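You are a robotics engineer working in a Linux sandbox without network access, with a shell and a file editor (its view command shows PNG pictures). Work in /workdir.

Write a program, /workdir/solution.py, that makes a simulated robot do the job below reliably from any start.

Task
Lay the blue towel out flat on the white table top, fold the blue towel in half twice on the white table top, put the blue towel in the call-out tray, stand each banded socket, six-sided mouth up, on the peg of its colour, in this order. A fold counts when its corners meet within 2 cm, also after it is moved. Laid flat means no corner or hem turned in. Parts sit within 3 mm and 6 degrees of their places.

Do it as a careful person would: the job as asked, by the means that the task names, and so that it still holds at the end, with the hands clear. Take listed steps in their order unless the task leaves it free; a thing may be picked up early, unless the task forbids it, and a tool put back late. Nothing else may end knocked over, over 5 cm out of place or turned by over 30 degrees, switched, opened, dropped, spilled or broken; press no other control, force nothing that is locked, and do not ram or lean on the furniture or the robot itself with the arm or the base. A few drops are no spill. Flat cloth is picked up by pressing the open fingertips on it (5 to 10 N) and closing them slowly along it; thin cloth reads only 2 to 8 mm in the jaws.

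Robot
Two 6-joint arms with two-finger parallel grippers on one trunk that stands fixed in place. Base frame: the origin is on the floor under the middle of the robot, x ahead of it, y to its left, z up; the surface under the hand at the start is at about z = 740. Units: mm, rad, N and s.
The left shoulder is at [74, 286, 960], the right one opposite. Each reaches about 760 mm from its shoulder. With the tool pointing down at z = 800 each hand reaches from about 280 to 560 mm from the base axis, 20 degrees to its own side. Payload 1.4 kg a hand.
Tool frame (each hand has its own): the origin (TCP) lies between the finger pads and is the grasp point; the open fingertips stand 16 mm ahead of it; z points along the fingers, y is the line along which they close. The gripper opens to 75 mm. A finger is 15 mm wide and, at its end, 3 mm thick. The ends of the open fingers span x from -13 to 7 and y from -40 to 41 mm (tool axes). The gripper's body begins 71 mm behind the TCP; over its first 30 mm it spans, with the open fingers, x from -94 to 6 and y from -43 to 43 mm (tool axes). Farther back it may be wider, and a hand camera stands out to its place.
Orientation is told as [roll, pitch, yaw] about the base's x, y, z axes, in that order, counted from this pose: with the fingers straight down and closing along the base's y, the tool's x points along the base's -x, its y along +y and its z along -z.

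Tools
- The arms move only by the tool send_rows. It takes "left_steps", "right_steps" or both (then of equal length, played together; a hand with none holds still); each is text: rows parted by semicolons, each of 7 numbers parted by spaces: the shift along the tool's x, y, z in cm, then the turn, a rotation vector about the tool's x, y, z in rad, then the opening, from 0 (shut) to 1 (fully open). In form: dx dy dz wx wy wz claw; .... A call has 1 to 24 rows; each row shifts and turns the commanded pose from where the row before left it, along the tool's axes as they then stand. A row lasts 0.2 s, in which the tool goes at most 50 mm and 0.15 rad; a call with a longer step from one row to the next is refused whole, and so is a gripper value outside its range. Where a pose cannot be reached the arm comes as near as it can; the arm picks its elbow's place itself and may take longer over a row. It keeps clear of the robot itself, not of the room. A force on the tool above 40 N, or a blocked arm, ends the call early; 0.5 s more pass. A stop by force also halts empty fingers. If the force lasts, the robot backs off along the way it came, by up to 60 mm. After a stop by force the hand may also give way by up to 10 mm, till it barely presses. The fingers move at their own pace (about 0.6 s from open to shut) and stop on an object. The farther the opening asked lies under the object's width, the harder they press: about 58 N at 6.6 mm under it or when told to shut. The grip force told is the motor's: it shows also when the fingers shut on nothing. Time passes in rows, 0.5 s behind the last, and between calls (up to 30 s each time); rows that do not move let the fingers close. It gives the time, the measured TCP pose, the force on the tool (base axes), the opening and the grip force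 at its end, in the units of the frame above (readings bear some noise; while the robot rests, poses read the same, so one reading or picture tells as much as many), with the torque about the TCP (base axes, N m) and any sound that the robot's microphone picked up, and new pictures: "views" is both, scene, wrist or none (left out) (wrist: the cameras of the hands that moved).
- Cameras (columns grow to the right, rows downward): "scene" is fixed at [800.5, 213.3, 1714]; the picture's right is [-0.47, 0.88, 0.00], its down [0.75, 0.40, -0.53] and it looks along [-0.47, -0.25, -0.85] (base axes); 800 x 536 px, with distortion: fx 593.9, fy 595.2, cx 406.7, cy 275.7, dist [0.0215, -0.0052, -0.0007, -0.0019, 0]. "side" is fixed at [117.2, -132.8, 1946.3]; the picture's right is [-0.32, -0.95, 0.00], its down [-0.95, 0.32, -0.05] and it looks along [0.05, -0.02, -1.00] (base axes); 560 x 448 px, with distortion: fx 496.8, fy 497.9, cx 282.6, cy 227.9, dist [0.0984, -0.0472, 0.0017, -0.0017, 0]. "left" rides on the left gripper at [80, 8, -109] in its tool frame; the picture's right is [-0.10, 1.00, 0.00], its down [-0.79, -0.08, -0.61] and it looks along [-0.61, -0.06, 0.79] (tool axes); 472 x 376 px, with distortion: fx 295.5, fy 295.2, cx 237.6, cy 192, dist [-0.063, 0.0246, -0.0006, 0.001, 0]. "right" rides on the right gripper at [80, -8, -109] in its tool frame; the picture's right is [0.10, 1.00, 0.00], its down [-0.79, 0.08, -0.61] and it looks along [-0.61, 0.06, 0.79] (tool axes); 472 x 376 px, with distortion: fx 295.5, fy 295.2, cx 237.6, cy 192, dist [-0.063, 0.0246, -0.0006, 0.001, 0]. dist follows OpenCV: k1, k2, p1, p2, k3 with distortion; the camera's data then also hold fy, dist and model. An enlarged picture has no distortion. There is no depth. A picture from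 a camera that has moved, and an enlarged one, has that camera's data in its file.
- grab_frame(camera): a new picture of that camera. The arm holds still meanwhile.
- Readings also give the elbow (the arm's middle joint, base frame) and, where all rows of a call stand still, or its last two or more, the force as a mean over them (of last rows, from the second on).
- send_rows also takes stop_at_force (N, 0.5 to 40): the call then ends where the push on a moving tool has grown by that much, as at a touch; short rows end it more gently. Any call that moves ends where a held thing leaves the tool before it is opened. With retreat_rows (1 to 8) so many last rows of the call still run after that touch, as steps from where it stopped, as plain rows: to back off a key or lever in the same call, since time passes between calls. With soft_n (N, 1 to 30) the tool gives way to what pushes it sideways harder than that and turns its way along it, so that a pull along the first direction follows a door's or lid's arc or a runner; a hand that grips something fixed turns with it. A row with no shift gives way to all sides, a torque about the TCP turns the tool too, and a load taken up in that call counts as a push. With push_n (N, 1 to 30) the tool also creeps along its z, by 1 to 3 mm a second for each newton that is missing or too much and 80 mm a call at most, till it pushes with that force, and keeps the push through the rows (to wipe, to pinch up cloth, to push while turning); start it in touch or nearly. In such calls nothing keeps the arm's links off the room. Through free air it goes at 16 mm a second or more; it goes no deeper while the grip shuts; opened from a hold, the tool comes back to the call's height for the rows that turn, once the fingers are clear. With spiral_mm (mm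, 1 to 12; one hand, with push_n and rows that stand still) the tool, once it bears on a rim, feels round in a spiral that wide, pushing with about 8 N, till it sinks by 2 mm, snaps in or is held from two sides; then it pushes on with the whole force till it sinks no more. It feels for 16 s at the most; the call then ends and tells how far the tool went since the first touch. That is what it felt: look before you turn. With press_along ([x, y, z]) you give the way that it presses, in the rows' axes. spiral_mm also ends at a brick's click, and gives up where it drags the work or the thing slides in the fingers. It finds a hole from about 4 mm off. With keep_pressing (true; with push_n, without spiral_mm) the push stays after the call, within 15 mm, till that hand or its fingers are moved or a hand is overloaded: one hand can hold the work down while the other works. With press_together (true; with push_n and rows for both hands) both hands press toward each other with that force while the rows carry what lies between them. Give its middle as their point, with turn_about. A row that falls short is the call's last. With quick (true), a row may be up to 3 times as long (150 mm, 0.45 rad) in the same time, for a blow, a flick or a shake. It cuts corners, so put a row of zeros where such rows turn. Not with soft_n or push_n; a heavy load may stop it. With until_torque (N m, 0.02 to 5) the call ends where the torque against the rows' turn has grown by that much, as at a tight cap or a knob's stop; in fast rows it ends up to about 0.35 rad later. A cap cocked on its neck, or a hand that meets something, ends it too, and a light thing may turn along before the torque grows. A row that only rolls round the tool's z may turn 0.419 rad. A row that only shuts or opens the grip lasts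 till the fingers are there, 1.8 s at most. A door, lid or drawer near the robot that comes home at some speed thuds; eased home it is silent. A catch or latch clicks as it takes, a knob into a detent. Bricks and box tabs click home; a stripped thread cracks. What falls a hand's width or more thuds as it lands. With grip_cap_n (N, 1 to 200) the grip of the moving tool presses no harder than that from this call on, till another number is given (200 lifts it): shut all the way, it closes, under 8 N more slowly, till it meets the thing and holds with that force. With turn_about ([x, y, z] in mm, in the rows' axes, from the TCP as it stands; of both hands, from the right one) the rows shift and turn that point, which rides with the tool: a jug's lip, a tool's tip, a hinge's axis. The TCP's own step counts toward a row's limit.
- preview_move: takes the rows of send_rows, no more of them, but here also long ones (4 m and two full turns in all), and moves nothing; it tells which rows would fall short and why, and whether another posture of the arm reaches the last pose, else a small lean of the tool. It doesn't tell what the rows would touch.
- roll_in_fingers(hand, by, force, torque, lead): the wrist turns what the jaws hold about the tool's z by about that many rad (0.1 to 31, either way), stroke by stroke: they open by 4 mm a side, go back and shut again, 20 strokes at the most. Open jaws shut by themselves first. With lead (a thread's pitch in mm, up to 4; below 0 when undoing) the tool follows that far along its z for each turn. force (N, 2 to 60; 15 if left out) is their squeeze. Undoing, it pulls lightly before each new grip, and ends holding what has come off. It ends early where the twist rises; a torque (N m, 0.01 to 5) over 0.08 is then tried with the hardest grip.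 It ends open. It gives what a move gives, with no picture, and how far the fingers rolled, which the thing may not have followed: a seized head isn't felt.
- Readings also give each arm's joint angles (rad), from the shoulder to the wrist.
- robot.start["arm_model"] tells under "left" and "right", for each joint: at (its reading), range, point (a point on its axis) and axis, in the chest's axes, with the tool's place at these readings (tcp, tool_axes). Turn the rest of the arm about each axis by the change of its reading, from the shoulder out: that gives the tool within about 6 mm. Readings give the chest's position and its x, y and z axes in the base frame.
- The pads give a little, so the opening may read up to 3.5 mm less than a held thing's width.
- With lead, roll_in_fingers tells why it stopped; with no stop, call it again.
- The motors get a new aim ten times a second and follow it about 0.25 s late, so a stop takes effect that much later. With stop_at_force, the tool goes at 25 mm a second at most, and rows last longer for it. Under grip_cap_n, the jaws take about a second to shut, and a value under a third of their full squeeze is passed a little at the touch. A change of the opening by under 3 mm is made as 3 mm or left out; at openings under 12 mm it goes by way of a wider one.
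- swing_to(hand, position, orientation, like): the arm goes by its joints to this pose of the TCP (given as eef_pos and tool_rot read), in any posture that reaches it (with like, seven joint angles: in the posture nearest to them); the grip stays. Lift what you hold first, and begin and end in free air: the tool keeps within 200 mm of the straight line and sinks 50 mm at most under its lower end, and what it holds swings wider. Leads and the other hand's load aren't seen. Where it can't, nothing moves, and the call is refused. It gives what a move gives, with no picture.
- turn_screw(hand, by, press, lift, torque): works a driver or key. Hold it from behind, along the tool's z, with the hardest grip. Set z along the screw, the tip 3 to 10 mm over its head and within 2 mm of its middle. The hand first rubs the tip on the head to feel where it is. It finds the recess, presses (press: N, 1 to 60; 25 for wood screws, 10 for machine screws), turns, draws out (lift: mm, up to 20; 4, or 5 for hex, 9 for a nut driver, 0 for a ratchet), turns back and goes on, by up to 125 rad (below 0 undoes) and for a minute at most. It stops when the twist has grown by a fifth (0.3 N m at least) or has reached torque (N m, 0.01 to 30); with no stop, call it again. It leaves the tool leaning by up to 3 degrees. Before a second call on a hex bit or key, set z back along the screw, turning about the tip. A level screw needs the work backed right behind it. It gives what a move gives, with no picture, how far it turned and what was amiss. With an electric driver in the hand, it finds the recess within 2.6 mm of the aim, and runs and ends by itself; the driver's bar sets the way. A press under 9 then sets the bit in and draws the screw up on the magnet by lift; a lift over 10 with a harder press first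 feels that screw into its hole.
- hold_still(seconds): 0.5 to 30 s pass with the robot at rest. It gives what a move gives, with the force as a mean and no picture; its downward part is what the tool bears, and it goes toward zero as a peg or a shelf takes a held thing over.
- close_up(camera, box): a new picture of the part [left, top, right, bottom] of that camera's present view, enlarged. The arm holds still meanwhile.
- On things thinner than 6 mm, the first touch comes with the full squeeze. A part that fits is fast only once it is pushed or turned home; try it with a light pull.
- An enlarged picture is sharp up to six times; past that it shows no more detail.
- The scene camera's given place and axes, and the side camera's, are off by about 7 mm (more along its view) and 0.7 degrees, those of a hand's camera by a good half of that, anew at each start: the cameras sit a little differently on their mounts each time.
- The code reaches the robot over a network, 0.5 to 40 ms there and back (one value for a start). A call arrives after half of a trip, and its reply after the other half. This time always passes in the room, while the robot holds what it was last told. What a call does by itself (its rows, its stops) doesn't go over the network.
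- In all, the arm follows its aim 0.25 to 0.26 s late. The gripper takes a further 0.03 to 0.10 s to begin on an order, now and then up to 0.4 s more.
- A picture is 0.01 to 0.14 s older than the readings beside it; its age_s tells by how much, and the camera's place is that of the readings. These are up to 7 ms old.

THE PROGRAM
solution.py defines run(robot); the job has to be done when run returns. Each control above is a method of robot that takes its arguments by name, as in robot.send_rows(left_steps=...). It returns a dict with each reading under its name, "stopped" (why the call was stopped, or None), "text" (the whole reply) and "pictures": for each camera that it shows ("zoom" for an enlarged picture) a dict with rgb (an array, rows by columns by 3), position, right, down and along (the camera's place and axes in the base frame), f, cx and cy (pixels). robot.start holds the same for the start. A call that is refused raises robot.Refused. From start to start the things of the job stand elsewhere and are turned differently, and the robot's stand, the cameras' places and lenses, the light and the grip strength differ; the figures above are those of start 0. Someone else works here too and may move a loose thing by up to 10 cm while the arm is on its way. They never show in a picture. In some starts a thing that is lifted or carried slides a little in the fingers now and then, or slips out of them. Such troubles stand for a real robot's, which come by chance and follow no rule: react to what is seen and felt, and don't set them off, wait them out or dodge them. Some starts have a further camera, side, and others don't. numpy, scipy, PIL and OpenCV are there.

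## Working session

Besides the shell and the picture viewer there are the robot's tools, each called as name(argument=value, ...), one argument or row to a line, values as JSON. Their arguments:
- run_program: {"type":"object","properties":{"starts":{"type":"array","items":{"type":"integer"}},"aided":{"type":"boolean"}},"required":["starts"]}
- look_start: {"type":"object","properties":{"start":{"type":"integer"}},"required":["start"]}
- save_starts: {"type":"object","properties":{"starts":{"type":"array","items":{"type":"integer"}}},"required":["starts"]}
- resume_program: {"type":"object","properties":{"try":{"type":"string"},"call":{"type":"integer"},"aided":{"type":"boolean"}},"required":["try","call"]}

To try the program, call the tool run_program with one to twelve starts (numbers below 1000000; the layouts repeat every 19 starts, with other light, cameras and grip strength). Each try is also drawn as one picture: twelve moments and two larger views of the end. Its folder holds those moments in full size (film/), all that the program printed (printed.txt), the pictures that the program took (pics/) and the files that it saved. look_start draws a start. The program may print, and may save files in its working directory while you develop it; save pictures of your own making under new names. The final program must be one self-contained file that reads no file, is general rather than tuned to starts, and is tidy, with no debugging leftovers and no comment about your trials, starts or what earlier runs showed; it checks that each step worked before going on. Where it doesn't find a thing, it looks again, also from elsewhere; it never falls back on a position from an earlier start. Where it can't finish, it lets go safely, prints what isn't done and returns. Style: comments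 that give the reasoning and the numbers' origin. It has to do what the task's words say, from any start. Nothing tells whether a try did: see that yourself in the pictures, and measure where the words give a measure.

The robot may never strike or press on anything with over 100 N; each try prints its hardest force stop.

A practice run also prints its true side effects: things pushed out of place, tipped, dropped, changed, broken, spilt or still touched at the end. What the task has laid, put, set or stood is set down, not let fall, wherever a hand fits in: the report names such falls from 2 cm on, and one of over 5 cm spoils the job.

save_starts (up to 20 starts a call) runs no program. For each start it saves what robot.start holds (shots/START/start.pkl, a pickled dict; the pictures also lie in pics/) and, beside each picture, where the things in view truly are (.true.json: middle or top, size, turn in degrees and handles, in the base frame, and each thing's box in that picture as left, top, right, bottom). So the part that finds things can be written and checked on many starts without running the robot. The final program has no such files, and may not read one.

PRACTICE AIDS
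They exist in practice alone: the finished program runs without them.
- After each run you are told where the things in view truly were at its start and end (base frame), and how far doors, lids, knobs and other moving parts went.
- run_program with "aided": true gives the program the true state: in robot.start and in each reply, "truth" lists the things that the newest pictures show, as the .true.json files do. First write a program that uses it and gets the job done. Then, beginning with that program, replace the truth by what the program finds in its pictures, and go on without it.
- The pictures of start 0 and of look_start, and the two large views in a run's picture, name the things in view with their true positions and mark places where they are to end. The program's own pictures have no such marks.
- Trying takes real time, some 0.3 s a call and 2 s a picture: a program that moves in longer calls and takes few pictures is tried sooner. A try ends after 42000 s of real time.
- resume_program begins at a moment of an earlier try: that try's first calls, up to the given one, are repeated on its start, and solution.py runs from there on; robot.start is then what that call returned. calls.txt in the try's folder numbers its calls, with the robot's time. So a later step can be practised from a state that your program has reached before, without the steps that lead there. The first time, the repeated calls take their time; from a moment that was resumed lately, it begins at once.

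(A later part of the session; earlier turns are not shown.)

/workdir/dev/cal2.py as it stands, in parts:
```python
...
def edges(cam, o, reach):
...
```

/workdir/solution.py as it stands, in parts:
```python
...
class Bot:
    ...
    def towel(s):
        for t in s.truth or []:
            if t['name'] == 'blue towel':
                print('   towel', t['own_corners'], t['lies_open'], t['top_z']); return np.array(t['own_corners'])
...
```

```bash
mkdir -p /workdir/src && cd /workdir/src && cat > 10_geometry.py <<'EOF'
import cv2
import numpy as np
from scipy import ndimage
from scipy.optimize import least_squares, linear_sum_assignment
from scipy.spatial.transform import Rotation

HANDS = ('left', 'right')
UP = np.array([0.0, 0.0, 1.0])
TABLE_Z = 740.0  # given in the task


# ----------------------------------------------------------------------------------------------
# Geometry and the arms' kinematics
# ----------------------------------------------------------------------------------------------

def rot(v):
    """Rotation matrix of a rotation vector."""
    return cv2.Rodrigues(np.asarray(v, float))[0]


def rotvec(R):
    return Rotation.from_matrix(R).as_rotvec()


def unit(v):
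    v = np.asarray(v, float)
    return v / max(np.linalg.norm(v), 1e-9)


def dist(a, b):
    """Distance on the table, heights left aside."""
    return np.hypot(*np.moveaxis(np.asarray(a, float)[..., :2] - np.asarray(b, float)[..., :2], -1, 0))


def at_height(p, z):
    p = np.asarray(p, float)
    return np.concatenate([p[..., :2], np.broadcast_to(np.asarray(z, float)[..., None], p.shape[:-1] + (1,))], -1)


def heading(v):
    return np.arctan2(v[1], v[0])


def toward(angle):
    return np.array([np.cos(angle), np.sin(angle), 0.0])


def wrap(angle):
    return (angle + np.pi) % (2 * np.pi) - np.pi


FINGERS_DOWN = np.diag([-1.0, 1.0, -1.0])


def aim(yaw, lean=0.0):
    """Tool axes with the fingers leaning from straight down toward `yaw`; the jaws close level."""
    return rot([0, 0, yaw]) @ rot([0, -lean, 0]) @ FINGERS_DOWN


# Link lengths and joint ranges as robot.start["arm_model"] gives them. The joints are taken as
# base turn, shoulder, elbow, wrist pitch, wrist yaw and roll.
SHOULDER = {'left': np.array([60.0, 300.0, 960.0]), 'right': np.array([60.0, -300.0, 960.0])}
SHOULDER_OUT, UPPER_ARM, FOREARM, FOREARM_BEND, WRIST = 20.0, 264.0, 252.24, 0.2402, 74.0
WRIST_TO_TCP = np.array([43.6, 0.0, 166.5])
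JOINT_LOW = np.array([-2.58, -1.535, FOREARM_BEND, -1.535, -1.535, -2.059])
JOINT_HIGH = np.array([2.58, 2.059, 3.054, 1.535, 1.535, 2.059])


def chain(hand, q):
    """Places of shoulder, elbow, wrist pitch, wrist yaw and TCP, and the tool's axes."""
    R = rot([0, 0, q[0]])
    points = [SHOULDER[hand] + R[:, 0] * SHOULDER_OUT]
    for length, pitch in ((UPPER_ARM, q[1]), (FOREARM, q[1] + q[2] - FOREARM_BEND), (WRIST, q[1] + q[2] + q[3])):
        points.append(points[-1] + length * (np.sin(pitch) * R[:, 0] + np.cos(pitch) * UP))
    R = R @ rot([0, q[1] + q[2] + q[3], 0]) @ rot([-q[4], 0, 0]) @ rot([0, 0, q[5]])
    return np.array(points + [points[-1] + R @ WRIST_TO_TCP]), R


def joints_for(hand, p, R):
    """Closed-form inverse of chain(), elbow up. Out of reach, the elbow comes out past its stop."""
    w = p - R @ WRIST_TO_TCP - SHOULDER[hand]
    turn = heading(w)
    out, side, z = toward(turn), toward(turn + np.pi / 2), R[:, 2]
    pitch = np.arctan2(z @ out, z[2]) % (2 * np.pi)
    r, h = w @ out - SHOULDER_OUT - WRIST * np.sin(pitch), w[2] - WRIST * np.cos(pitch)
    c = (r * r + h * h - UPPER_ARM ** 2 - FOREARM ** 2) / (2 * UPPER_ARM * FOREARM)
    bend = np.arccos(max(c, -1.0)) if c <= 1 else 1 - c
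    shoulder = np.arctan2(r, h) - np.arctan2(FOREARM * np.sin(bend), UPPER_ARM + FOREARM * np.cos(bend))
    x0 = out * np.cos(pitch) - UP * np.sin(pitch)
    return np.array([turn, shoulder, bend + FOREARM_BEND, pitch - shoulder - bend - FOREARM_BEND,
                     np.arcsin(np.clip(z @ side, -1, 1)), np.arctan2(R[:, 0] @ np.cross(z, x0), R[:, 0] @ x0)])


class Arm:
    """Converts between what the motors read and where the hand truly is.

    The task says that the two differ by millimetres and 2 to 6 degrees. That is modelled by a zero
    error of each joint, sag of the three pitch joints in step with the hand's lever about them,
    a shift of the whole arm and an error of the camera's mount. `error` holds these 18 numbers.
    """
    SPREAD = np.r_[0.02, 0.02, 0.02, 0.05, 0.05, 0.05,  # joint zeros, rad
                   0.02, 0.02, 0.02,                    # sag, rad per metre of lever
                   2.0, 2.0, 2.0,                       # shift, mm
                   3.0, 3.0, 4.0, 0.006, 0.006, 0.006]  # mount: "a good half" of 7 mm and 0.7 degrees
    USUAL = np.r_[np.zeros(6), 0.02, 0.02, 0.02, np.zeros(9)]

    def __init__(self, hand, start):
        self.hand = hand
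        self.error = self.USUAL.copy()
        p, R = self.read(start)
        view = View(start['pictures'][hand])
        self.mount = R.T @ (view.p - p), R.T @ view.R

    def read(self, reply):
        return (np.array(reply[self.hand + '_eef_pos'], float),
                Rotation.from_euler('xyz', reply[self.hand + '_tool_rot']).as_matrix() @ FINGERS_DOWN)

    def joint_error(self, q, error):
        points, _ = chain(self.hand, q)
        levers = (points[4] - points[:3]) @ toward(q[0]) / 1000
        return error[:6] + np.r_[0, error[6:9] * levers, 0, 0]

    def true_pose(self, q, error=None):
        error = self.error if error is None else error
        points, R = chain(self.hand, q + self.joint_error(q, error))
        return points[4] + error[9:12], R

    def motor_joints(self, p, R):
        q = joints_for(self.hand, p - self.error[9:12], R)
        return q - self.joint_error(q - self.error[:6], self.error)

    def room(self, p, R):
        """How far (rad) the nearest joint stays from its stop; below zero the pose is out of reach."""
        q = self.motor_joints(p, R)
        return min((q - JOINT_LOW).min(), (JOINT_HIGH - q).min())

    def camera_in_tool(self, error=None):
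        error = self.error if error is None else error
        return self.mount[0] + error[12:15], rot(error[15:18]) @ self.mount[1]

    def camera_pose(self, q, error=None):
        p, R = self.true_pose(q, error)
        place, axes = self.camera_in_tool(error)
        return p + R @ place, R @ axes
EOF
cat > 20_view.py <<'EOF'


# ----------------------------------------------------------------------------------------------
# Pictures
# ----------------------------------------------------------------------------------------------

class View:
    """A picture with its lens and its camera's pose (the reported one, unless another is given)."""

    def __init__(self, picture, p=None, R=None):
        self.picture = picture
        self.rgb = picture['rgb']
        self.size = np.array(self.rgb.shape[1::-1])
        self.focal = np.array([picture['f'], picture.get('fy', picture['f'])])
        self.centre = np.array([picture['cx'], picture['cy']])
        self.lens = np.asarray(picture.get('dist', np.zeros(5)), float)
        if R is None:
            p = np.array(picture['position'], float)
            R = Rotation.from_matrix(np.stack([picture[k] for k in ('right', 'down', 'along')], 1)).as_matrix()
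        self.p, self.R = p, R

    def moved(self, step, about):
        """The same picture as if taken from a pose shifted by step[:3] and turned by step[3:]."""
        Q = rot(step[3:])
        return View(self.picture, about + Q @ (self.p - about) + step[:3], Q @ self.R)

    def pixels(self, points):
        d = (np.asarray(points, float) - self.p) @ self.R
        z = np.maximum(d[..., 2], 1.0)
        x, y = d[..., 0] / z, d[..., 1] / z
        if self.lens.any():
            k1, k2, p1, p2, _ = self.lens
            r2 = np.minimum(x * x + y * y, 1.5)  # the polynomial folds back far outside the picture
            k = 1 + k1 * r2 + k2 * r2 * r2
            x, y = x * k + 2 * p1 * x * y + p2 * (r2 + 2 * x * x), y * k + p1 * (r2 + 2 * y * y) + 2 * p2 * x * y
        return np.stack([x, y], -1) * self.focal + self.centre

    def shows(self, points, border=0):
        uv = self.pixels(points)
        return ((uv >= border) & (uv <= self.size - 1 - border)).all(-1)

    def rays(self, pixels):
        xy = (np.asarray(pixels, float) - self.centre) / self.focal
        if self.lens.any():
            xy = cv2.undistortPoints(xy.reshape(-1, 1, 2), np.eye(3), self.lens).reshape(xy.shape)
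        return np.concatenate([xy, np.ones_like(xy[..., :1])], -1) @ self.R.T

    def on_level(self, pixels, z):
        """Where the pixels' rays meet the level plane at height z."""
        d = self.rays(pixels)
        return self.p + d * ((z - self.p[2]) / np.minimum(d[..., 2], -1e-3))[..., None]

    def sample(self, points, image=None):
        """The image's values (colours, unless another image is given) at points; NaN outside."""
        uv = self.pixels(points).astype(np.float32)
        shape = uv.shape[:-1]
        uv = uv.reshape(shape[0], -1, 2)
        image = np.asarray(self.rgb if image is None else image, np.float32)
        out = cv2.remap(image, uv[..., 0], uv[..., 1], cv2.INTER_LINEAR, borderValue=(np.nan,) * 4)
        return out.reshape(shape + image.shape[2:])


class Plan:
    """A square grid on a level plane, for pictures resampled as seen from straight above."""

    def __init__(self, centre, half, cell):
        self.cell = cell
        self.count = int(2 * half / cell) + 1
        self.origin = np.asarray(centre, float) - [half, half, 0]

    def points(self):
        steps = np.arange(self.count) * self.cell
        x, y = np.meshgrid(steps, steps)
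        return self.origin + np.stack([x, y, np.zeros_like(x)], -1)

    def place(self, cells):
        return at_height(np.asarray(cells, float) * self.cell + self.origin[:2], self.origin[2])

    def cells(self, points):
        return (np.asarray(points, float)[..., :2] - self.origin[:2]) / self.cell
EOF
cat > 30_rig.py <<'EOF'


# ----------------------------------------------------------------------------------------------
# Moving and looking, in the true frame
# ----------------------------------------------------------------------------------------------

class GiveUp(Exception):
    """The job cannot be carried on; the text says why."""


FULL_OPENING = 75.0
FINGER_END = np.array([-3.0, 0.0, 16.0])  # middle of the fingers' ends in the tool frame (task)
ROWS_PER_CALL = 24
ROW_TURN = 0.12  # rad a row, under the 0.15 allowed


class Rig:
    """The robot with calibrated poses. A hand's pose is (place of the fingers' end, tool axes)."""

    def __init__(self, robot):
        self.robot = robot
        self.reply = robot.start
        self.arms = {hand: Arm(hand, robot.start) for hand in HANDS}
        self.fixed = {name: View(picture) for name, picture in robot.start['pictures'].items() if name not in HANDS}
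        self.lenses = {name: View(picture) for name, picture in robot.start['pictures'].items()}
        self.jaws = {hand: FULL_OPENING for hand in HANDS}

    def call(self, control, **arguments):
        reply = getattr(self.robot, control)(**arguments)
        if 'left_eef_pos' in reply:
            self.reply = reply
        return reply

    def joints(self, hand):
        return joints_for(hand, *self.arms[hand].read(self.reply))

    def pose(self, hand):
        p, R = self.arms[hand].true_pose(self.joints(hand))
        return p + R @ FINGER_END, R

    def tip(self, hand):
        return self.pose(hand)[0]

    def axes(self, hand):
        return self.pose(hand)[1]

    def opening(self, hand):
        return self.reply[hand + '_opening']

    def joints_at(self, hand, tip, R):
        return self.arms[hand].motor_joints(tip - R @ FINGER_END, R)

    def room(self, hand, tip, R):
        return self.arms[hand].room(tip - R @ FINGER_END, R)

    def leg(self, hand, begin, end, count):
        """Motor joints along a straight line, or along an even joint move if the line leaves the reach."""
        (p0, R0), (p1, R1) = begin, end
        parts = np.arange(1, count + 1) / count
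        turn = rotvec(R0.T @ R1)
        line = np.array([self.joints_at(hand, p0 + s * (p1 - p0), R0 @ rot(s * turn)) for s in parts])
        first = self.joints_at(hand, p0, R0)
        jumps = np.abs(np.diff(np.vstack([first, line]), axis=0)).max()
        if (line > JOINT_LOW).all() and (line < JOINT_HIGH).all() and jumps < 0.5:
            return line
        return first + parts[:, None] * (np.clip(line[-1], JOINT_LOW + 0.02, JOINT_HIGH - 0.02) - first)

    def move(self, paths, speed=200.0, rest=0, **options):
        """Leads the hands through their poses together, at `speed` mm a second at most.

        Each move starts from the measured pose, so what the soft joints fell short of before is
        made good. Returns the last reply; its "stopped" tells if the move ended early.
        """
        paths = {hand: [self.pose(hand)] + list(path) for hand, path in paths.items()}
        poses = {hand: [self.arms[hand].read(self.reply)] for hand in paths}
        for k in range(1, max(map(len, paths.values()))):
            ends = {hand: (path[min(k - 1, len(path) - 1)], path[min(k, len(path) - 1)]) for hand, path in paths.items()}
            count, over = 1, max(max(np.linalg.norm(b[0] - a[0]) / (0.2 * speed),
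                                     np.linalg.norm(rotvec(a[1].T @ b[1])) / ROW_TURN) for a, b in ends.values())
            while True:
                count = max(1, int(np.ceil(count * over)))
                legs = {hand: [(points[4], R) for points, R in (chain(hand, q) for q in self.leg(hand, *ends[hand], count))]
                        for hand in paths}
                over = max(max(np.linalg.norm(b[0] - a[0]) / 49, np.linalg.norm(rotvec(a[1].T @ b[1])) / 0.147)
                           for hand in paths for a, b in zip(poses[hand][-1:] + legs[hand], legs[hand]))
                if over <= 1:
                    break
            for hand in paths:
                poses[hand] += legs[hand]
        rows = {hand: [np.r_[a[1].T @ (b[0] - a[0]) / 10, rotvec(a[1].T @ b[1]), self.jaws[hand] / FULL_OPENING]
                       for a, b in zip(chain_, chain_[1:] + chain_[-1:] * rest)] for hand, chain_ in poses.items()}
        return self.send(rows, **options)

    def send(self, rows, **options):
        count = len(next(iter(rows.values())))
        for first in range(0, count, ROWS_PER_CALL):
            steps = {hand + '_steps': ';'.join(' '.join('%.5f' % v for v in row) for row in part[first:first + ROWS_PER_CALL])
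                     for hand, part in rows.items()}
            reply = self.call('send_rows', **steps, **options)
            if reply['stopped']:
                break
        return reply

    def go(self, hand, tip, R=None, **options):
        return self.move({hand: [(np.asarray(tip, float), self.axes(hand) if R is None else R)]}, **options)

    def shift(self, hands, by, **options):
        hands = [hands] if isinstance(hands, str) else hands
        return self.move({hand: [(self.tip(hand) + by, self.axes(hand))] for hand in hands}, **options)

    def set_jaws(self, hands, openings, **options):
        """One row for each opening (mm) while the hands stand still."""
        hands = [hands] if isinstance(hands, str) else hands
        self.jaws.update({hand: openings[-1] for hand in hands})
        return self.send({hand: [np.r_[np.zeros(6), o / FULL_OPENING] for o in openings] for hand in hands}, **options)

    def camera_pose(self, name):
        if name in HANDS:
            return self.arms[name].camera_pose(self.joints(name))
        return self.fixed[name].p, self.fixed[name].R

    def look(self, name):
        picture = self.call('grab_frame', camera=name)['pictures'][name]
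        return View(picture, *self.camera_pose(name))

    def outlook(self, name):
        """The camera's present pose and lens, without taking a picture."""
        return View(self.lenses[name].picture, *self.camera_pose(name))

    def look_at(self, name, points):
        """An enlarged picture that just holds the points, as far as the camera covers them."""
        whole = self.outlook(name)
        uv = np.clip(whole.pixels(points).reshape(-1, 2), 0, whole.size)
        share = np.clip((np.ptp(uv, axis=0) / whole.size).max(), 1 / 6, 1)  # sharp up to six times (task)
        half = share * whole.size / 2
        middle = np.clip((uv.min(0) + uv.max(0)) / 2, half, whole.size - half)
        box = [int(v) for v in np.r_[middle - half, middle + half]]
        picture = self.call('close_up', camera=name, box=box)['pictures']['zoom']
        return View(picture, *self.camera_pose(name))

    def parked(self, hand):
        """Swung out to its own side, a hand hides nothing of the table from the fixed cameras."""
        yaw = 1.2 if hand == 'left' else -1.2
        return at_height(SHOULDER[hand] + 270 * toward(yaw), 950), aim(yaw)

    def park(self, hands=HANDS):
        away = [hand for hand in hands if np.linalg.norm(self.tip(hand) - self.parked(hand)[0]) > 30]
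        if away:
            self.jaws.update({hand: FULL_OPENING for hand in away})
            self.move({hand: self.way_to(hand, *self.parked(hand)) for hand in away}, speed=240)

    def way_to(self, hand, tip, R, over=TABLE_Z + 130):
        """Poses that rise, travel and sink. The default height clears even the crumpled towel.

        The travel keeps on an arc round the shoulder, as a straight line could cut the chest.
        """
        now, R0 = self.pose(hand)
        way = []
        if now[2] < over - 15:
            way.append(self.within_reach(hand, at_height(now, over), R0))
        a, b = now - SHOULDER[hand], tip - SHOULDER[hand]
        if abs(wrap(heading(b) - heading(a))) > 0.9:
            q = (self.joints_at(hand, *(way[-1] if way else (now, R0)))
                 + self.joints_at(hand, *self.within_reach(hand, at_height(tip, max(over, tip[2])), R))) / 2
            p, middle = self.arms[hand].true_pose(q)
            way.append((p + middle @ FINGER_END, middle))
        if tip[2] < over - 15:
            way.append(self.within_reach(hand, at_height(tip, over), R))
        return way + [(tip, R)]

    def within_reach(self, hand, tip, R):
        """The pose itself, or the same place with the fingers leaning outward as little as needed."""
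        axis = np.cross(unit(at_height(tip - SHOULDER[hand], 0)), UP)
        for lean in np.arange(0, 1.5, 0.05):
            if self.room(hand, tip, rot(axis * lean) @ R) > 0.08:
                return tip, rot(axis * lean) @ R
        return tip, R
EOF
cat > 40_rail.py <<'EOF'


# ----------------------------------------------------------------------------------------------
# The tray's peg rail, and calibration on it
# ----------------------------------------------------------------------------------------------

# The rail's frame: origin on the middle disc, x toward the tray's bay, y toward the red end.
# Its measures (mm) and colours were taken from close-ups of the tray.
COLOURS = ('red', 'blue', 'green', 'yellow', 'purple', 'orange', 'white', 'black', 'pink')
DISC_RGB = np.array([(220, 70, 60), (80, 130, 220), (70, 190, 110), (240, 225, 110), (160, 110, 215),
                     (235, 140, 80), (240, 240, 240), (60, 60, 62), (235, 130, 205)], float)
RAIL_GREY = 115.0
RAIL_Z = TABLE_Z + 14.0
PEG_PITCH, PEG_RADIUS, PEG_HEIGHT, DISC_RADIUS = 35.1, 4.5, 14.0, 14.45
STRIP_NEAR, STRIP_FAR = -20.7, -37.0  # the white strip with the numbers
PEGS = np.array([[0.0, (4 - k) * PEG_PITCH, 0.0] for k in range(9)])
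TRAY_X, TRAY_Y = (-44.0, 226.0), 165.0
BAY_CENTRE = np.array([125.0, 0.0, TABLE_Z + 4 - RAIL_Z])


class Rail:
    def __init__(self, x, y, yaw):
        self.origin, self.yaw = np.array([x, y, RAIL_Z]), yaw
        self.R = rot([0, 0, yaw])

    def place(self, local):
        return self.origin + np.asarray(local, float) @ self.R.T

    def local(self, points):
        return (np.asarray(points, float) - self.origin) @ self.R

    def seen_from(self, view):
        """The view with its pose told in the rail's frame."""
        return View(view.picture, self.local(view.p), self.R.T @ view.R)


def chroma(rgb):
    r, g, b = np.moveaxis(rgb, -1, 0)
    return np.stack([r - g, b - g, (r + g + b) / 6], -1).astype(np.float32)


def search_rail(view, around, reach, yaws):
    """Matches a drawing of the rail against the view from above. Returns its score and the rail."""
    cell = 3.0
    plan = Plan(at_height(around, RAIL_Z), reach + 168, cell)
    seen = chroma(np.nan_to_num(view.sample(plan.points()), nan=RAIL_GREY))
    grid = Plan([0, 0, 0], 168, cell).points()
    best = (-1.0, None)
    for yaw in yaws:
        local = grid @ rot([0, 0, yaw])
        drawn = np.full(local.shape, RAIL_GREY)
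        drawn[local[..., 0] < STRIP_NEAR] = 215
        for peg, colour in zip(PEGS, DISC_RGB):
            drawn[dist(local, peg) < DISC_RADIUS] = colour
            drawn[dist(local, peg) < PEG_RADIUS] = 50
        inside = (local[..., 0] > STRIP_FAR) & (local[..., 0] < 20) & (np.abs(local[..., 1]) < 158)
        drawn = chroma(drawn)
        drawn = (drawn - drawn[inside].mean(0)) * inside[..., None]
        score = cv2.matchTemplate(seen, drawn, cv2.TM_CCORR) / (drawn ** 2).sum()
        _, top, _, where = cv2.minMaxLoc(score)
        if top > best[0]:
            best = top, Rail(*plan.place(np.array(where) + 168 / cell)[:2], yaw)
    return best


def rail_outline():
    """Points on the discs' rims and the strip's edge, their normals and the colour step across them."""
    ring = np.array([toward(a) for a in np.linspace(0, 2 * np.pi, 28, endpoint=False)])
    along = np.arange(-150, 151, 6.0)
    points = [peg + DISC_RADIUS * ring for peg in PEGS] + [np.c_[0 * along + STRIP_NEAR, along, 0 * along]]
    normals = [ring] * 9 + [np.tile([-1.0, 0, 0], (len(along), 1))]
    steps = [np.tile(unit(RAIL_GREY - c), (len(ring), 1)) for c in DISC_RGB] + [np.tile(unit([1, 1, 1]), (len(along), 1))]
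    return np.vstack(points), np.vstack(normals), np.vstack(steps)


def peak_of(curves, steps):
    """Place (between samples) and height of each curve's highest point."""
    rows = np.arange(len(curves))
    i = np.clip(curves.argmax(1), 1, len(steps) - 2)
    a, b, c = curves[rows, i - 1], curves[rows, i], curves[rows, i + 1]
    return steps[i] + (steps[1] - steps[0]) * np.clip(0.5 * (a - c) / np.minimum(a - 2 * b + c, -1e-6), -1, 1), b


def fit_rail(view, reaches=(6, 4, 2.5, 1.5), spread=(30, 30, 30, 0.1, 0.1, 0.1)):
    """Refines a view's pose in the rail's frame on the rail's edges.

    Returns the view, its pose's covariance and the number of edge points that fit.
    """
    points, normals, steps = rail_outline()
    zero, spread, total = np.zeros(3), np.array(spread, float), np.zeros(6)
    for reach in reaches:
        across = np.arange(-reach - 1, reach + 1.01, 0.25)
        profile = (view.sample(points[:, None] + normals[:, None] * across[:, None]) * steps[:, None]).sum(-1)
        slope = np.nan_to_num(ndimage.gaussian_filter1d(profile, 2.5, order=1, axis=1))[:, 4:-4]
        offset, strength = peak_of(slope, across[4:-4])
        ok = (strength > 2.0) & (np.abs(offset) < reach - 0.3)
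        found = points[ok] + normals[ok] * offset[ok, None]
        pixels = view.pixels(found)
        tangent = view.pixels(found + 0.5 * np.cross(UP, normals[ok])) - pixels
        normal = tangent[:, ::-1] * [1, -1] / np.maximum(np.linalg.norm(tangent, axis=1, keepdims=True), 1e-9)
        grain = max(0.4, 0.3 * view.focal[0] / np.linalg.norm(view.p))  # 0.4 px, or 0.3 mm if that is more

        def misfit(step):
            off = ((view.moved(step, zero).pixels(points[ok]) - pixels) * normal).sum(1) / grain
            return np.r_[off, (total + step) / spread]

        fit = least_squares(misfit, np.zeros(6), loss='soft_l1' if reach > 3 else 'cauchy', x_scale=spread)
        view, total = view.moved(fit.x, zero), total + fit.x
    return view, np.linalg.inv(fit.jac.T @ fit.jac + np.diag(spread ** -2)), int((np.abs(fit.fun[:-6]) < 1.5).sum())


FINGER_APEX = np.array([[6.0, -38.7, 16.0], [6.0, 38.7, 16.0]])  # the open fingers' corner nearest the camera


def find_finger_apexes(views, expected):
    """The fingers ride with the camera, so they are what stays dark in all of its pictures."""
    greys = np.array([view.rgb.mean(-1) for view in views])
    grey = ndimage.gaussian_filter(np.percentile(greys, 65, axis=0), 0.6)
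    apexes = []
    for u, v in np.round(expected).astype(int):
        patch = grey[v - 32:v + 45, u - 32:u + 33]  # the mount's error shifts the apex by up to some 25 px
        level = (np.percentile(patch[-20:], 15) + np.median(patch[:12])) / 2
        labels, _ = ndimage.label(patch < level)
        bottom = labels[-1][labels[-1] > 0]
        if not len(bottom):
            return None
        rows, columns = np.nonzero(labels == np.bincount(bottom).argmax())
        if rows.min() < 2 or np.ptp(columns[rows <= rows.min() + 2]) > 14:
            return None
        apexes.append([u - 32 + columns[rows <= rows.min() + 2].mean(), v - 32 + rows.min() - 0.5])
    return np.array(apexes)


class Calibration:
    """Brings both arms and the fixed cameras into one frame by pictures of the rail."""
    FIXED_SPREAD = np.r_[7.0, 7.0, 10.0, 0.01, 0.01, 0.01]  # in the camera's axes: 7 mm, 0.7 degrees (task)
    # What the arm's model leaves unexplained in one picture: play in the joints, noise of the readings.
    SLACK = np.diag(np.r_[0.7, 0.7, 0.7, 0.004, 0.004, 0.004] ** 2)

    def __init__(self, rig):
        self.rig = rig
        self.rail = None
        self.reported = dict(rig.fixed)
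        self.sightings = []
        self.apexes = {}

    def run(self):
        self.rig.park()
        self.rail = self.locate_rail()
        for name in self.rig.fixed:
            corners = self.rail.place([(x, y, 0) for x in (-70, 50) for y in (-190, 190)])
            self.add(name, self.rig.look_at(name, corners))
        for hand in HANDS:
            self.calibrate(hand)

    def locate_rail(self):
        """Searches the fixed cameras' pictures, then those of the hands from a few places."""
        def views():
            for name in self.rig.fixed:
                yield self.rig.look(name)
            for hand, yaw in (('left', 0.2), ('left', -0.5), ('right', 0.5), ('right', -0.2)):
                self.rig.move({hand: self.rig.way_to(hand, at_height(SHOULDER[hand] + 260 * toward(yaw), 990), aim(yaw, 0.2))})
                yield self.rig.look(hand)
                self.rig.park()

        for view in views():
            score, rail = search_rail(view, [450, 0, 0], 700, np.radians(np.arange(-180, 180, 5)))
            if score > 0.3:
                _, rail = search_rail(view, rail.origin, 30, rail.yaw + np.radians(np.arange(-4, 5)))
                if fit_rail(rail.seen_from(view))[2] > 100:
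                    return rail
        raise GiveUp('the tray with its pegs was not found')

    def add(self, name, view):
        """Notes where the view shows the rail, if it shows enough of it."""
        score, rail = search_rail(view, self.rail.origin, 90, self.rail.yaw + np.radians(np.arange(-12, 13, 1.5)))
        fitted, covariance, count = fit_rail(rail.seen_from(view))
        if score < 0.2 or count < 120:
            return False
        joints = self.rig.joints(name) if name in HANDS else None
        self.sightings.append((name, joints, fitted, np.linalg.inv(np.linalg.cholesky(4 * covariance + self.SLACK))))
        return True

    def postures(self, hand):
        """Poses that see the rail and differ in each wrist joint and in the arm's stretch."""
        bearing = heading(self.rail.origin - SHOULDER[hand])
        for yaw, lean, tilt, far in ((0.0, 0.1, 0.0, 0), (0.7, 0.0, 0.0, 60), (0.5, 0.55, 0.3, 0), (0.0, 0.75, 0.0, 0),
                                     (-0.5, 0.45, -0.3, 40), (-0.8, -0.1, 0.0, 0), (0.0, -0.25, 0.0, 90),
                                     (0.3, 0.3, -0.25, 100), (-0.3, 0.6, 0.25, 80)):
            choices = []
            for more in np.arange(0, 0.75, 0.15):
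                for turn in (1.0, 0.6, 0.3):
                    R = aim(bearing + yaw * turn, lean + more) @ rot([tilt, 0, 0])
                    sight = R @ unit([-0.4, 0, 0.94])  # through the part of the picture that is clear of the fingers
                    for span in np.arange(250.0, 520, 30):
                        camera = self.rail.origin - sight * (span + far)
                        tip = camera + R @ (FINGER_END - self.rig.arms[hand].mount[0])
                        if min(tip[2], camera[2] - 40) > TABLE_Z + 135 and min(camera[0], tip[0] - 40) > 190 \
                                and self.rig.room(hand, tip, R) > 0.15:
                            choices.append((span + 300 * more - 200 * turn, tip, R))
                            break
            if choices:
                yield min(choices, key=lambda choice: choice[0])[1:]

    def calibrate(self, hand):
        rig, views, good = self.rig, [], 0
        for pose in self.postures(hand):
            rig.move({hand: rig.way_to(hand, *pose)}, speed=240, rest=1)
            views.append(rig.look(hand))
            if self.add(hand, views[-1]):
                good += 1
                self.solve()
            if good == 7:
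                break
        if good < 3:
            raise GiveUp('the %s hand could not be calibrated on the peg rail' % hand)
        lens = View(views[0].picture, *rig.arms[hand].mount)
        apexes = find_finger_apexes(views, lens.pixels(FINGER_APEX))
        if apexes is not None:
            self.apexes[hand] = apexes
        self.solve()
        rig.park([hand])

    def fixed_pose(self, name, error):
        view = self.reported[name]
        return view.p + view.R @ error[:3], view.R @ rot(error[3:])

    def solve(self):
        arms, names = self.rig.arms, list(self.reported)
        usual = np.r_[self.rail.origin[:2], self.rail.yaw, Arm.USUAL, Arm.USUAL, np.zeros(6 * len(names))]
        spread = np.r_[100, 100, 0.3, Arm.SPREAD, Arm.SPREAD, np.tile(self.FIXED_SPREAD, len(names))]

        def unpack(x):
            parts = np.split(usual + x * spread, np.cumsum([3, 18, 18] + [6] * len(names))[:-1])
            return Rail(*parts[0]), dict(zip(HANDS + tuple(names), parts[1:]))

        def misfit(x):
            rail, errors = unpack(x)
            out = [x]
            for name, joints, fitted, weight in self.sightings:
                p, R = arms[name].camera_pose(joints, errors[name]) if name in HANDS else self.fixed_pose(name, errors[name])
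                Q = rail.R.T @ R @ fitted.R.T
                off = weight @ np.r_[rail.local(p) - Q @ fitted.p, cv2.Rodrigues(Q)[0].ravel()]
                out.append(off / (1 + (off @ off) / 25) ** 0.25)  # a false sighting must not rule the fit
            for hand, apexes in self.apexes.items():
                lens = View(self.rig.lenses[hand].picture, *arms[hand].camera_in_tool(errors[hand]))
                out.append((lens.pixels(FINGER_APEX) - apexes).ravel() / 0.7)
            return np.concatenate(out)

        self.rail, errors = unpack(least_squares(misfit, np.zeros(len(usual)), max_nfev=15).x)
        for hand in HANDS:
            arms[hand].error = errors[hand]
        for name in names:
            self.rig.fixed[name] = View(self.reported[name].picture, *self.fixed_pose(name, errors[name]))
EOF
cat > ../dev/debug.py <<'EOF'


# ---- dev only ----
import time, pickle
np.set_printoptions(suppress=True, linewidth=200)
def fmt(a, n=0):
    a = np.round(np.asarray(a, float), n)
    return str((a.astype(int) if n == 0 else a).tolist()).replace(' ', '')
class Dbg:
    truth = {}; n = 0; verbose = True; views = []; t0 = time.time(); rig = None
_call = Rig.call
def _dcall(self, control, **a):
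    t = time.time(); r = _call(self, control, **a); Dbg.n += 1; Dbg.rig = self
    for th in r.get('truth') or []:
        Dbg.truth[th['name'] + ('_bay' if th['name'] == 'call-out tray' and 'top' in th else '')] = th
    if control == 'send_rows' and (Dbg.verbose or r['stopped']):
        hs = [h for h in HANDS if h + '_steps' in a]
        print('  #%d t%.0f' % (Dbg.n, r['clock']), 'r%d' % (a[hs[0] + '_steps'].count(';') + 1), ' | '.join('%s %s F%s o%.1f g%.0f' % (h[0], fmt(self.tip(h)), fmt(r[h + '_force']), r[h + '_opening'], r[h + '_gripper_force']) for h in hs), (r['stopped'] or '')[:110])
    return r
Rig.call = _dcall
def _keep(f):
    def g(self, name, *a):
        v = f(self, name, *a)
        Dbg.views.append(dict(n=Dbg.n, name=name, p=v.p, R=v.R, pic={k: x for k, x in v.picture.items() if k != 'rgb'}, poses={h: self.pose(h) for h in HANDS}, truth=dict(Dbg.truth), opening={h: self.opening(h) for h in HANDS}))
        v.n = Dbg.n; cv2.imwrite('v%03d_%s.png' % (Dbg.n, name), v.rgb[..., ::-1])
        pickle.dump(Dbg.views, open('views.pkl', 'wb'))
        return v
    return g
Rig.look = _keep(Rig.look); Rig.look_at = _keep(Rig.look_at)
def true_corners(show=True):
    t = Dbg.truth.get('blue towel')
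    if t is None: return None
    if show: print('     towel', fmt(t['own_corners']), t['lies_open'], 'top', t['top_z'])
    return np.array(t['own_corners'])
def save_state(rig, cal, **more):
    pickle.dump(dict(arms={h: (a.error, a.mount) for h, a in rig.arms.items()}, fixed={n: (v.picture, v.p, v.R) for n, v in rig.fixed.items()},
        lenses={n: v.picture for n, v in rig.lenses.items()}, rail=(*cal.rail.origin[:2], cal.rail.yaw), **more), open('state.pkl', 'wb'))
def load_state(robot, path, n=0):
    s = pickle.load(open(path, 'rb'))
    rig = Rig.__new__(Rig); rig.robot = robot; rig.reply = robot.start; rig.arms = {}
    for h in HANDS:
        a = Arm.__new__(Arm); a.hand = h; a.error, a.mount = s['arms'][h]; rig.arms[h] = a
    rig.fixed = {n: View(*v) for n, v in s['fixed'].items()}; rig.lenses = {n: View(p) for n, p in s['lenses'].items()}
    if robot.start is not None and 'left_opening' in robot.start:
        rig.jaws = {h: 0.0 if robot.start[h + '_gripper_force'] > 3 else robot.start[h + '_opening'] for h in HANDS}
    cal = Calibration(rig); cal.rail = Rail(*s['rail']); Dbg.n = n; Dbg.rig = rig
    pickle.dump(s, open('state.pkl', 'wb'))
    return rig, cal, s
EOF
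cat > ../dev/p6.py <<'EOF'
def run(robot):
    rig = Rig(robot); cal = Calibration(rig); Dbg.verbose = False
    t = time.process_time()
    cal.run(); save_state(rig, cal)
    T = Dbg.truth['call-out tray_bay']
    print('cpu', time.process_time() - t, 'clock', rig.reply['clock'], 'calls', Dbg.n, 'sightings', [s[0][0] for s in cal.sightings])
    print('bay err', fmt(cal.rail.place(BAY_CENTRE) - T['top'], 1), np.degrees(cal.rail.yaw) - T['yaw'] - 90)
    for h in HANDS:
        e = rig.arms[h].error; print(h, fmt(np.degrees(e[:6]), 1), fmt(e[6:9], 3), fmt(e[9:15], 1), fmt(np.degrees(e[15:]), 2), h in cal.apexes)
    pickle.dump(([(n, j, f.p, f.R, w) for n, j, f, w in cal.sightings], cal.apexes, Dbg.truth), open('sight.pkl', 'wb'))
EOF
cat > ../build.sh <<'EOF'
#!/bin/bash
# build.sh            -> final program;  build.sh dev/x.py -> with debug hooks and that run()
cd /workdir
if [ -z "$1" ]; then cat src/[0-9]*.py > solution.py; else cat src/[0-9]*.py dev/debug.py "$@" > solution.py; fi
python3 -c "import ast;ast.parse(open('solution.py').read())"
cat src/[0-9]*.py > dev/core.py
EOF
chmod +x ../build.sh; ../build.sh dev/p6.py; cd ../dev; cat > t3.py <<'EOF'
from core import *
import pickle, time
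class R: pass
for i in range(19):
    r = R(); r.start = pickle.load(open(f'../shots/{i}/start.pkl', 'rb')); rig = Rig(r); cal = Calibration(rig)
    t = time.time(); v = rig.fixed['scene']; s, rail = search_rail(v, [450, 0, 0], 700, np.radians(np.arange(-180, 180, 5)))
    _, rail = search_rail(v, rail.origin, 30, rail.yaw + np.radians(np.arange(-4, 5))); cal.rail = rail
    print(i, round(s, 2), rail.origin.round(), round(np.degrees(rail.yaw)), fit_rail(rail.seen_from(v))[2], round(time.time() - t, 1), [len(list(cal.postures(h))) for h in HANDS], round(time.time() - t, 1))
EOF
python3 t3.py
```

```text
0 0.81 [350.  71. 754.] 1 301 1.9 [5, 7] 2.0
1 0.83 [347.  74. 754.] 0 302 1.8 [5, 7] 1.9
2 0.77 [356. 377. 754.] 0 301 1.8 [5, 6] 1.9
3 0.77 [584.  11. 754.] -45 302 1.9 [9, 9] 2.0
4 0.91 [353. 383. 754.] 0 301 1.9 [5, 6] 2.0
5 0.63 [620. -25. 754.] -45 279 1.9 [9, 9] 2.0
6 0.86 [359. 377. 754.] 1 302 1.9 [5, 6] 2.0
7 0.82 [590.  26. 754.] -45 302 2.0 [9, 9] 2.1
8 0.56 [344.  95. 754.] 0 265 2.0 [5, 7] 2.0
9 0.81 [599.  26. 754.] -45 301 1.9 [9, 9] 2.0
10 0.92 [590.  17. 754.] -45 302 2.0 [9, 9] 2.1
11 0.95 [356. 374. 754.] 0 302 1.9 [5, 6] 1.9
12 0.38 [335. 416. 754.] 0 222 1.9 [5, 6] 2.0
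13 0.56 [578.   5. 754.] -45 303 1.9 [9, 9] 2.0
14 0.91 [362. 380. 754.] 0 300 1.9 [5, 6] 2.0
15 0.72 [356. 365. 754.] 0 303 1.9 [5, 6] 2.0
16 0.87 [362.  80. 754.] 0 302 1.9 [5, 7] 2.0
17 0.85 [338.  92. 754.] -1 303 2.0 [5, 7] 2.0
18 0.9 [359. 386. 754.] 0 303 2.0 [5, 6] 2.0
```

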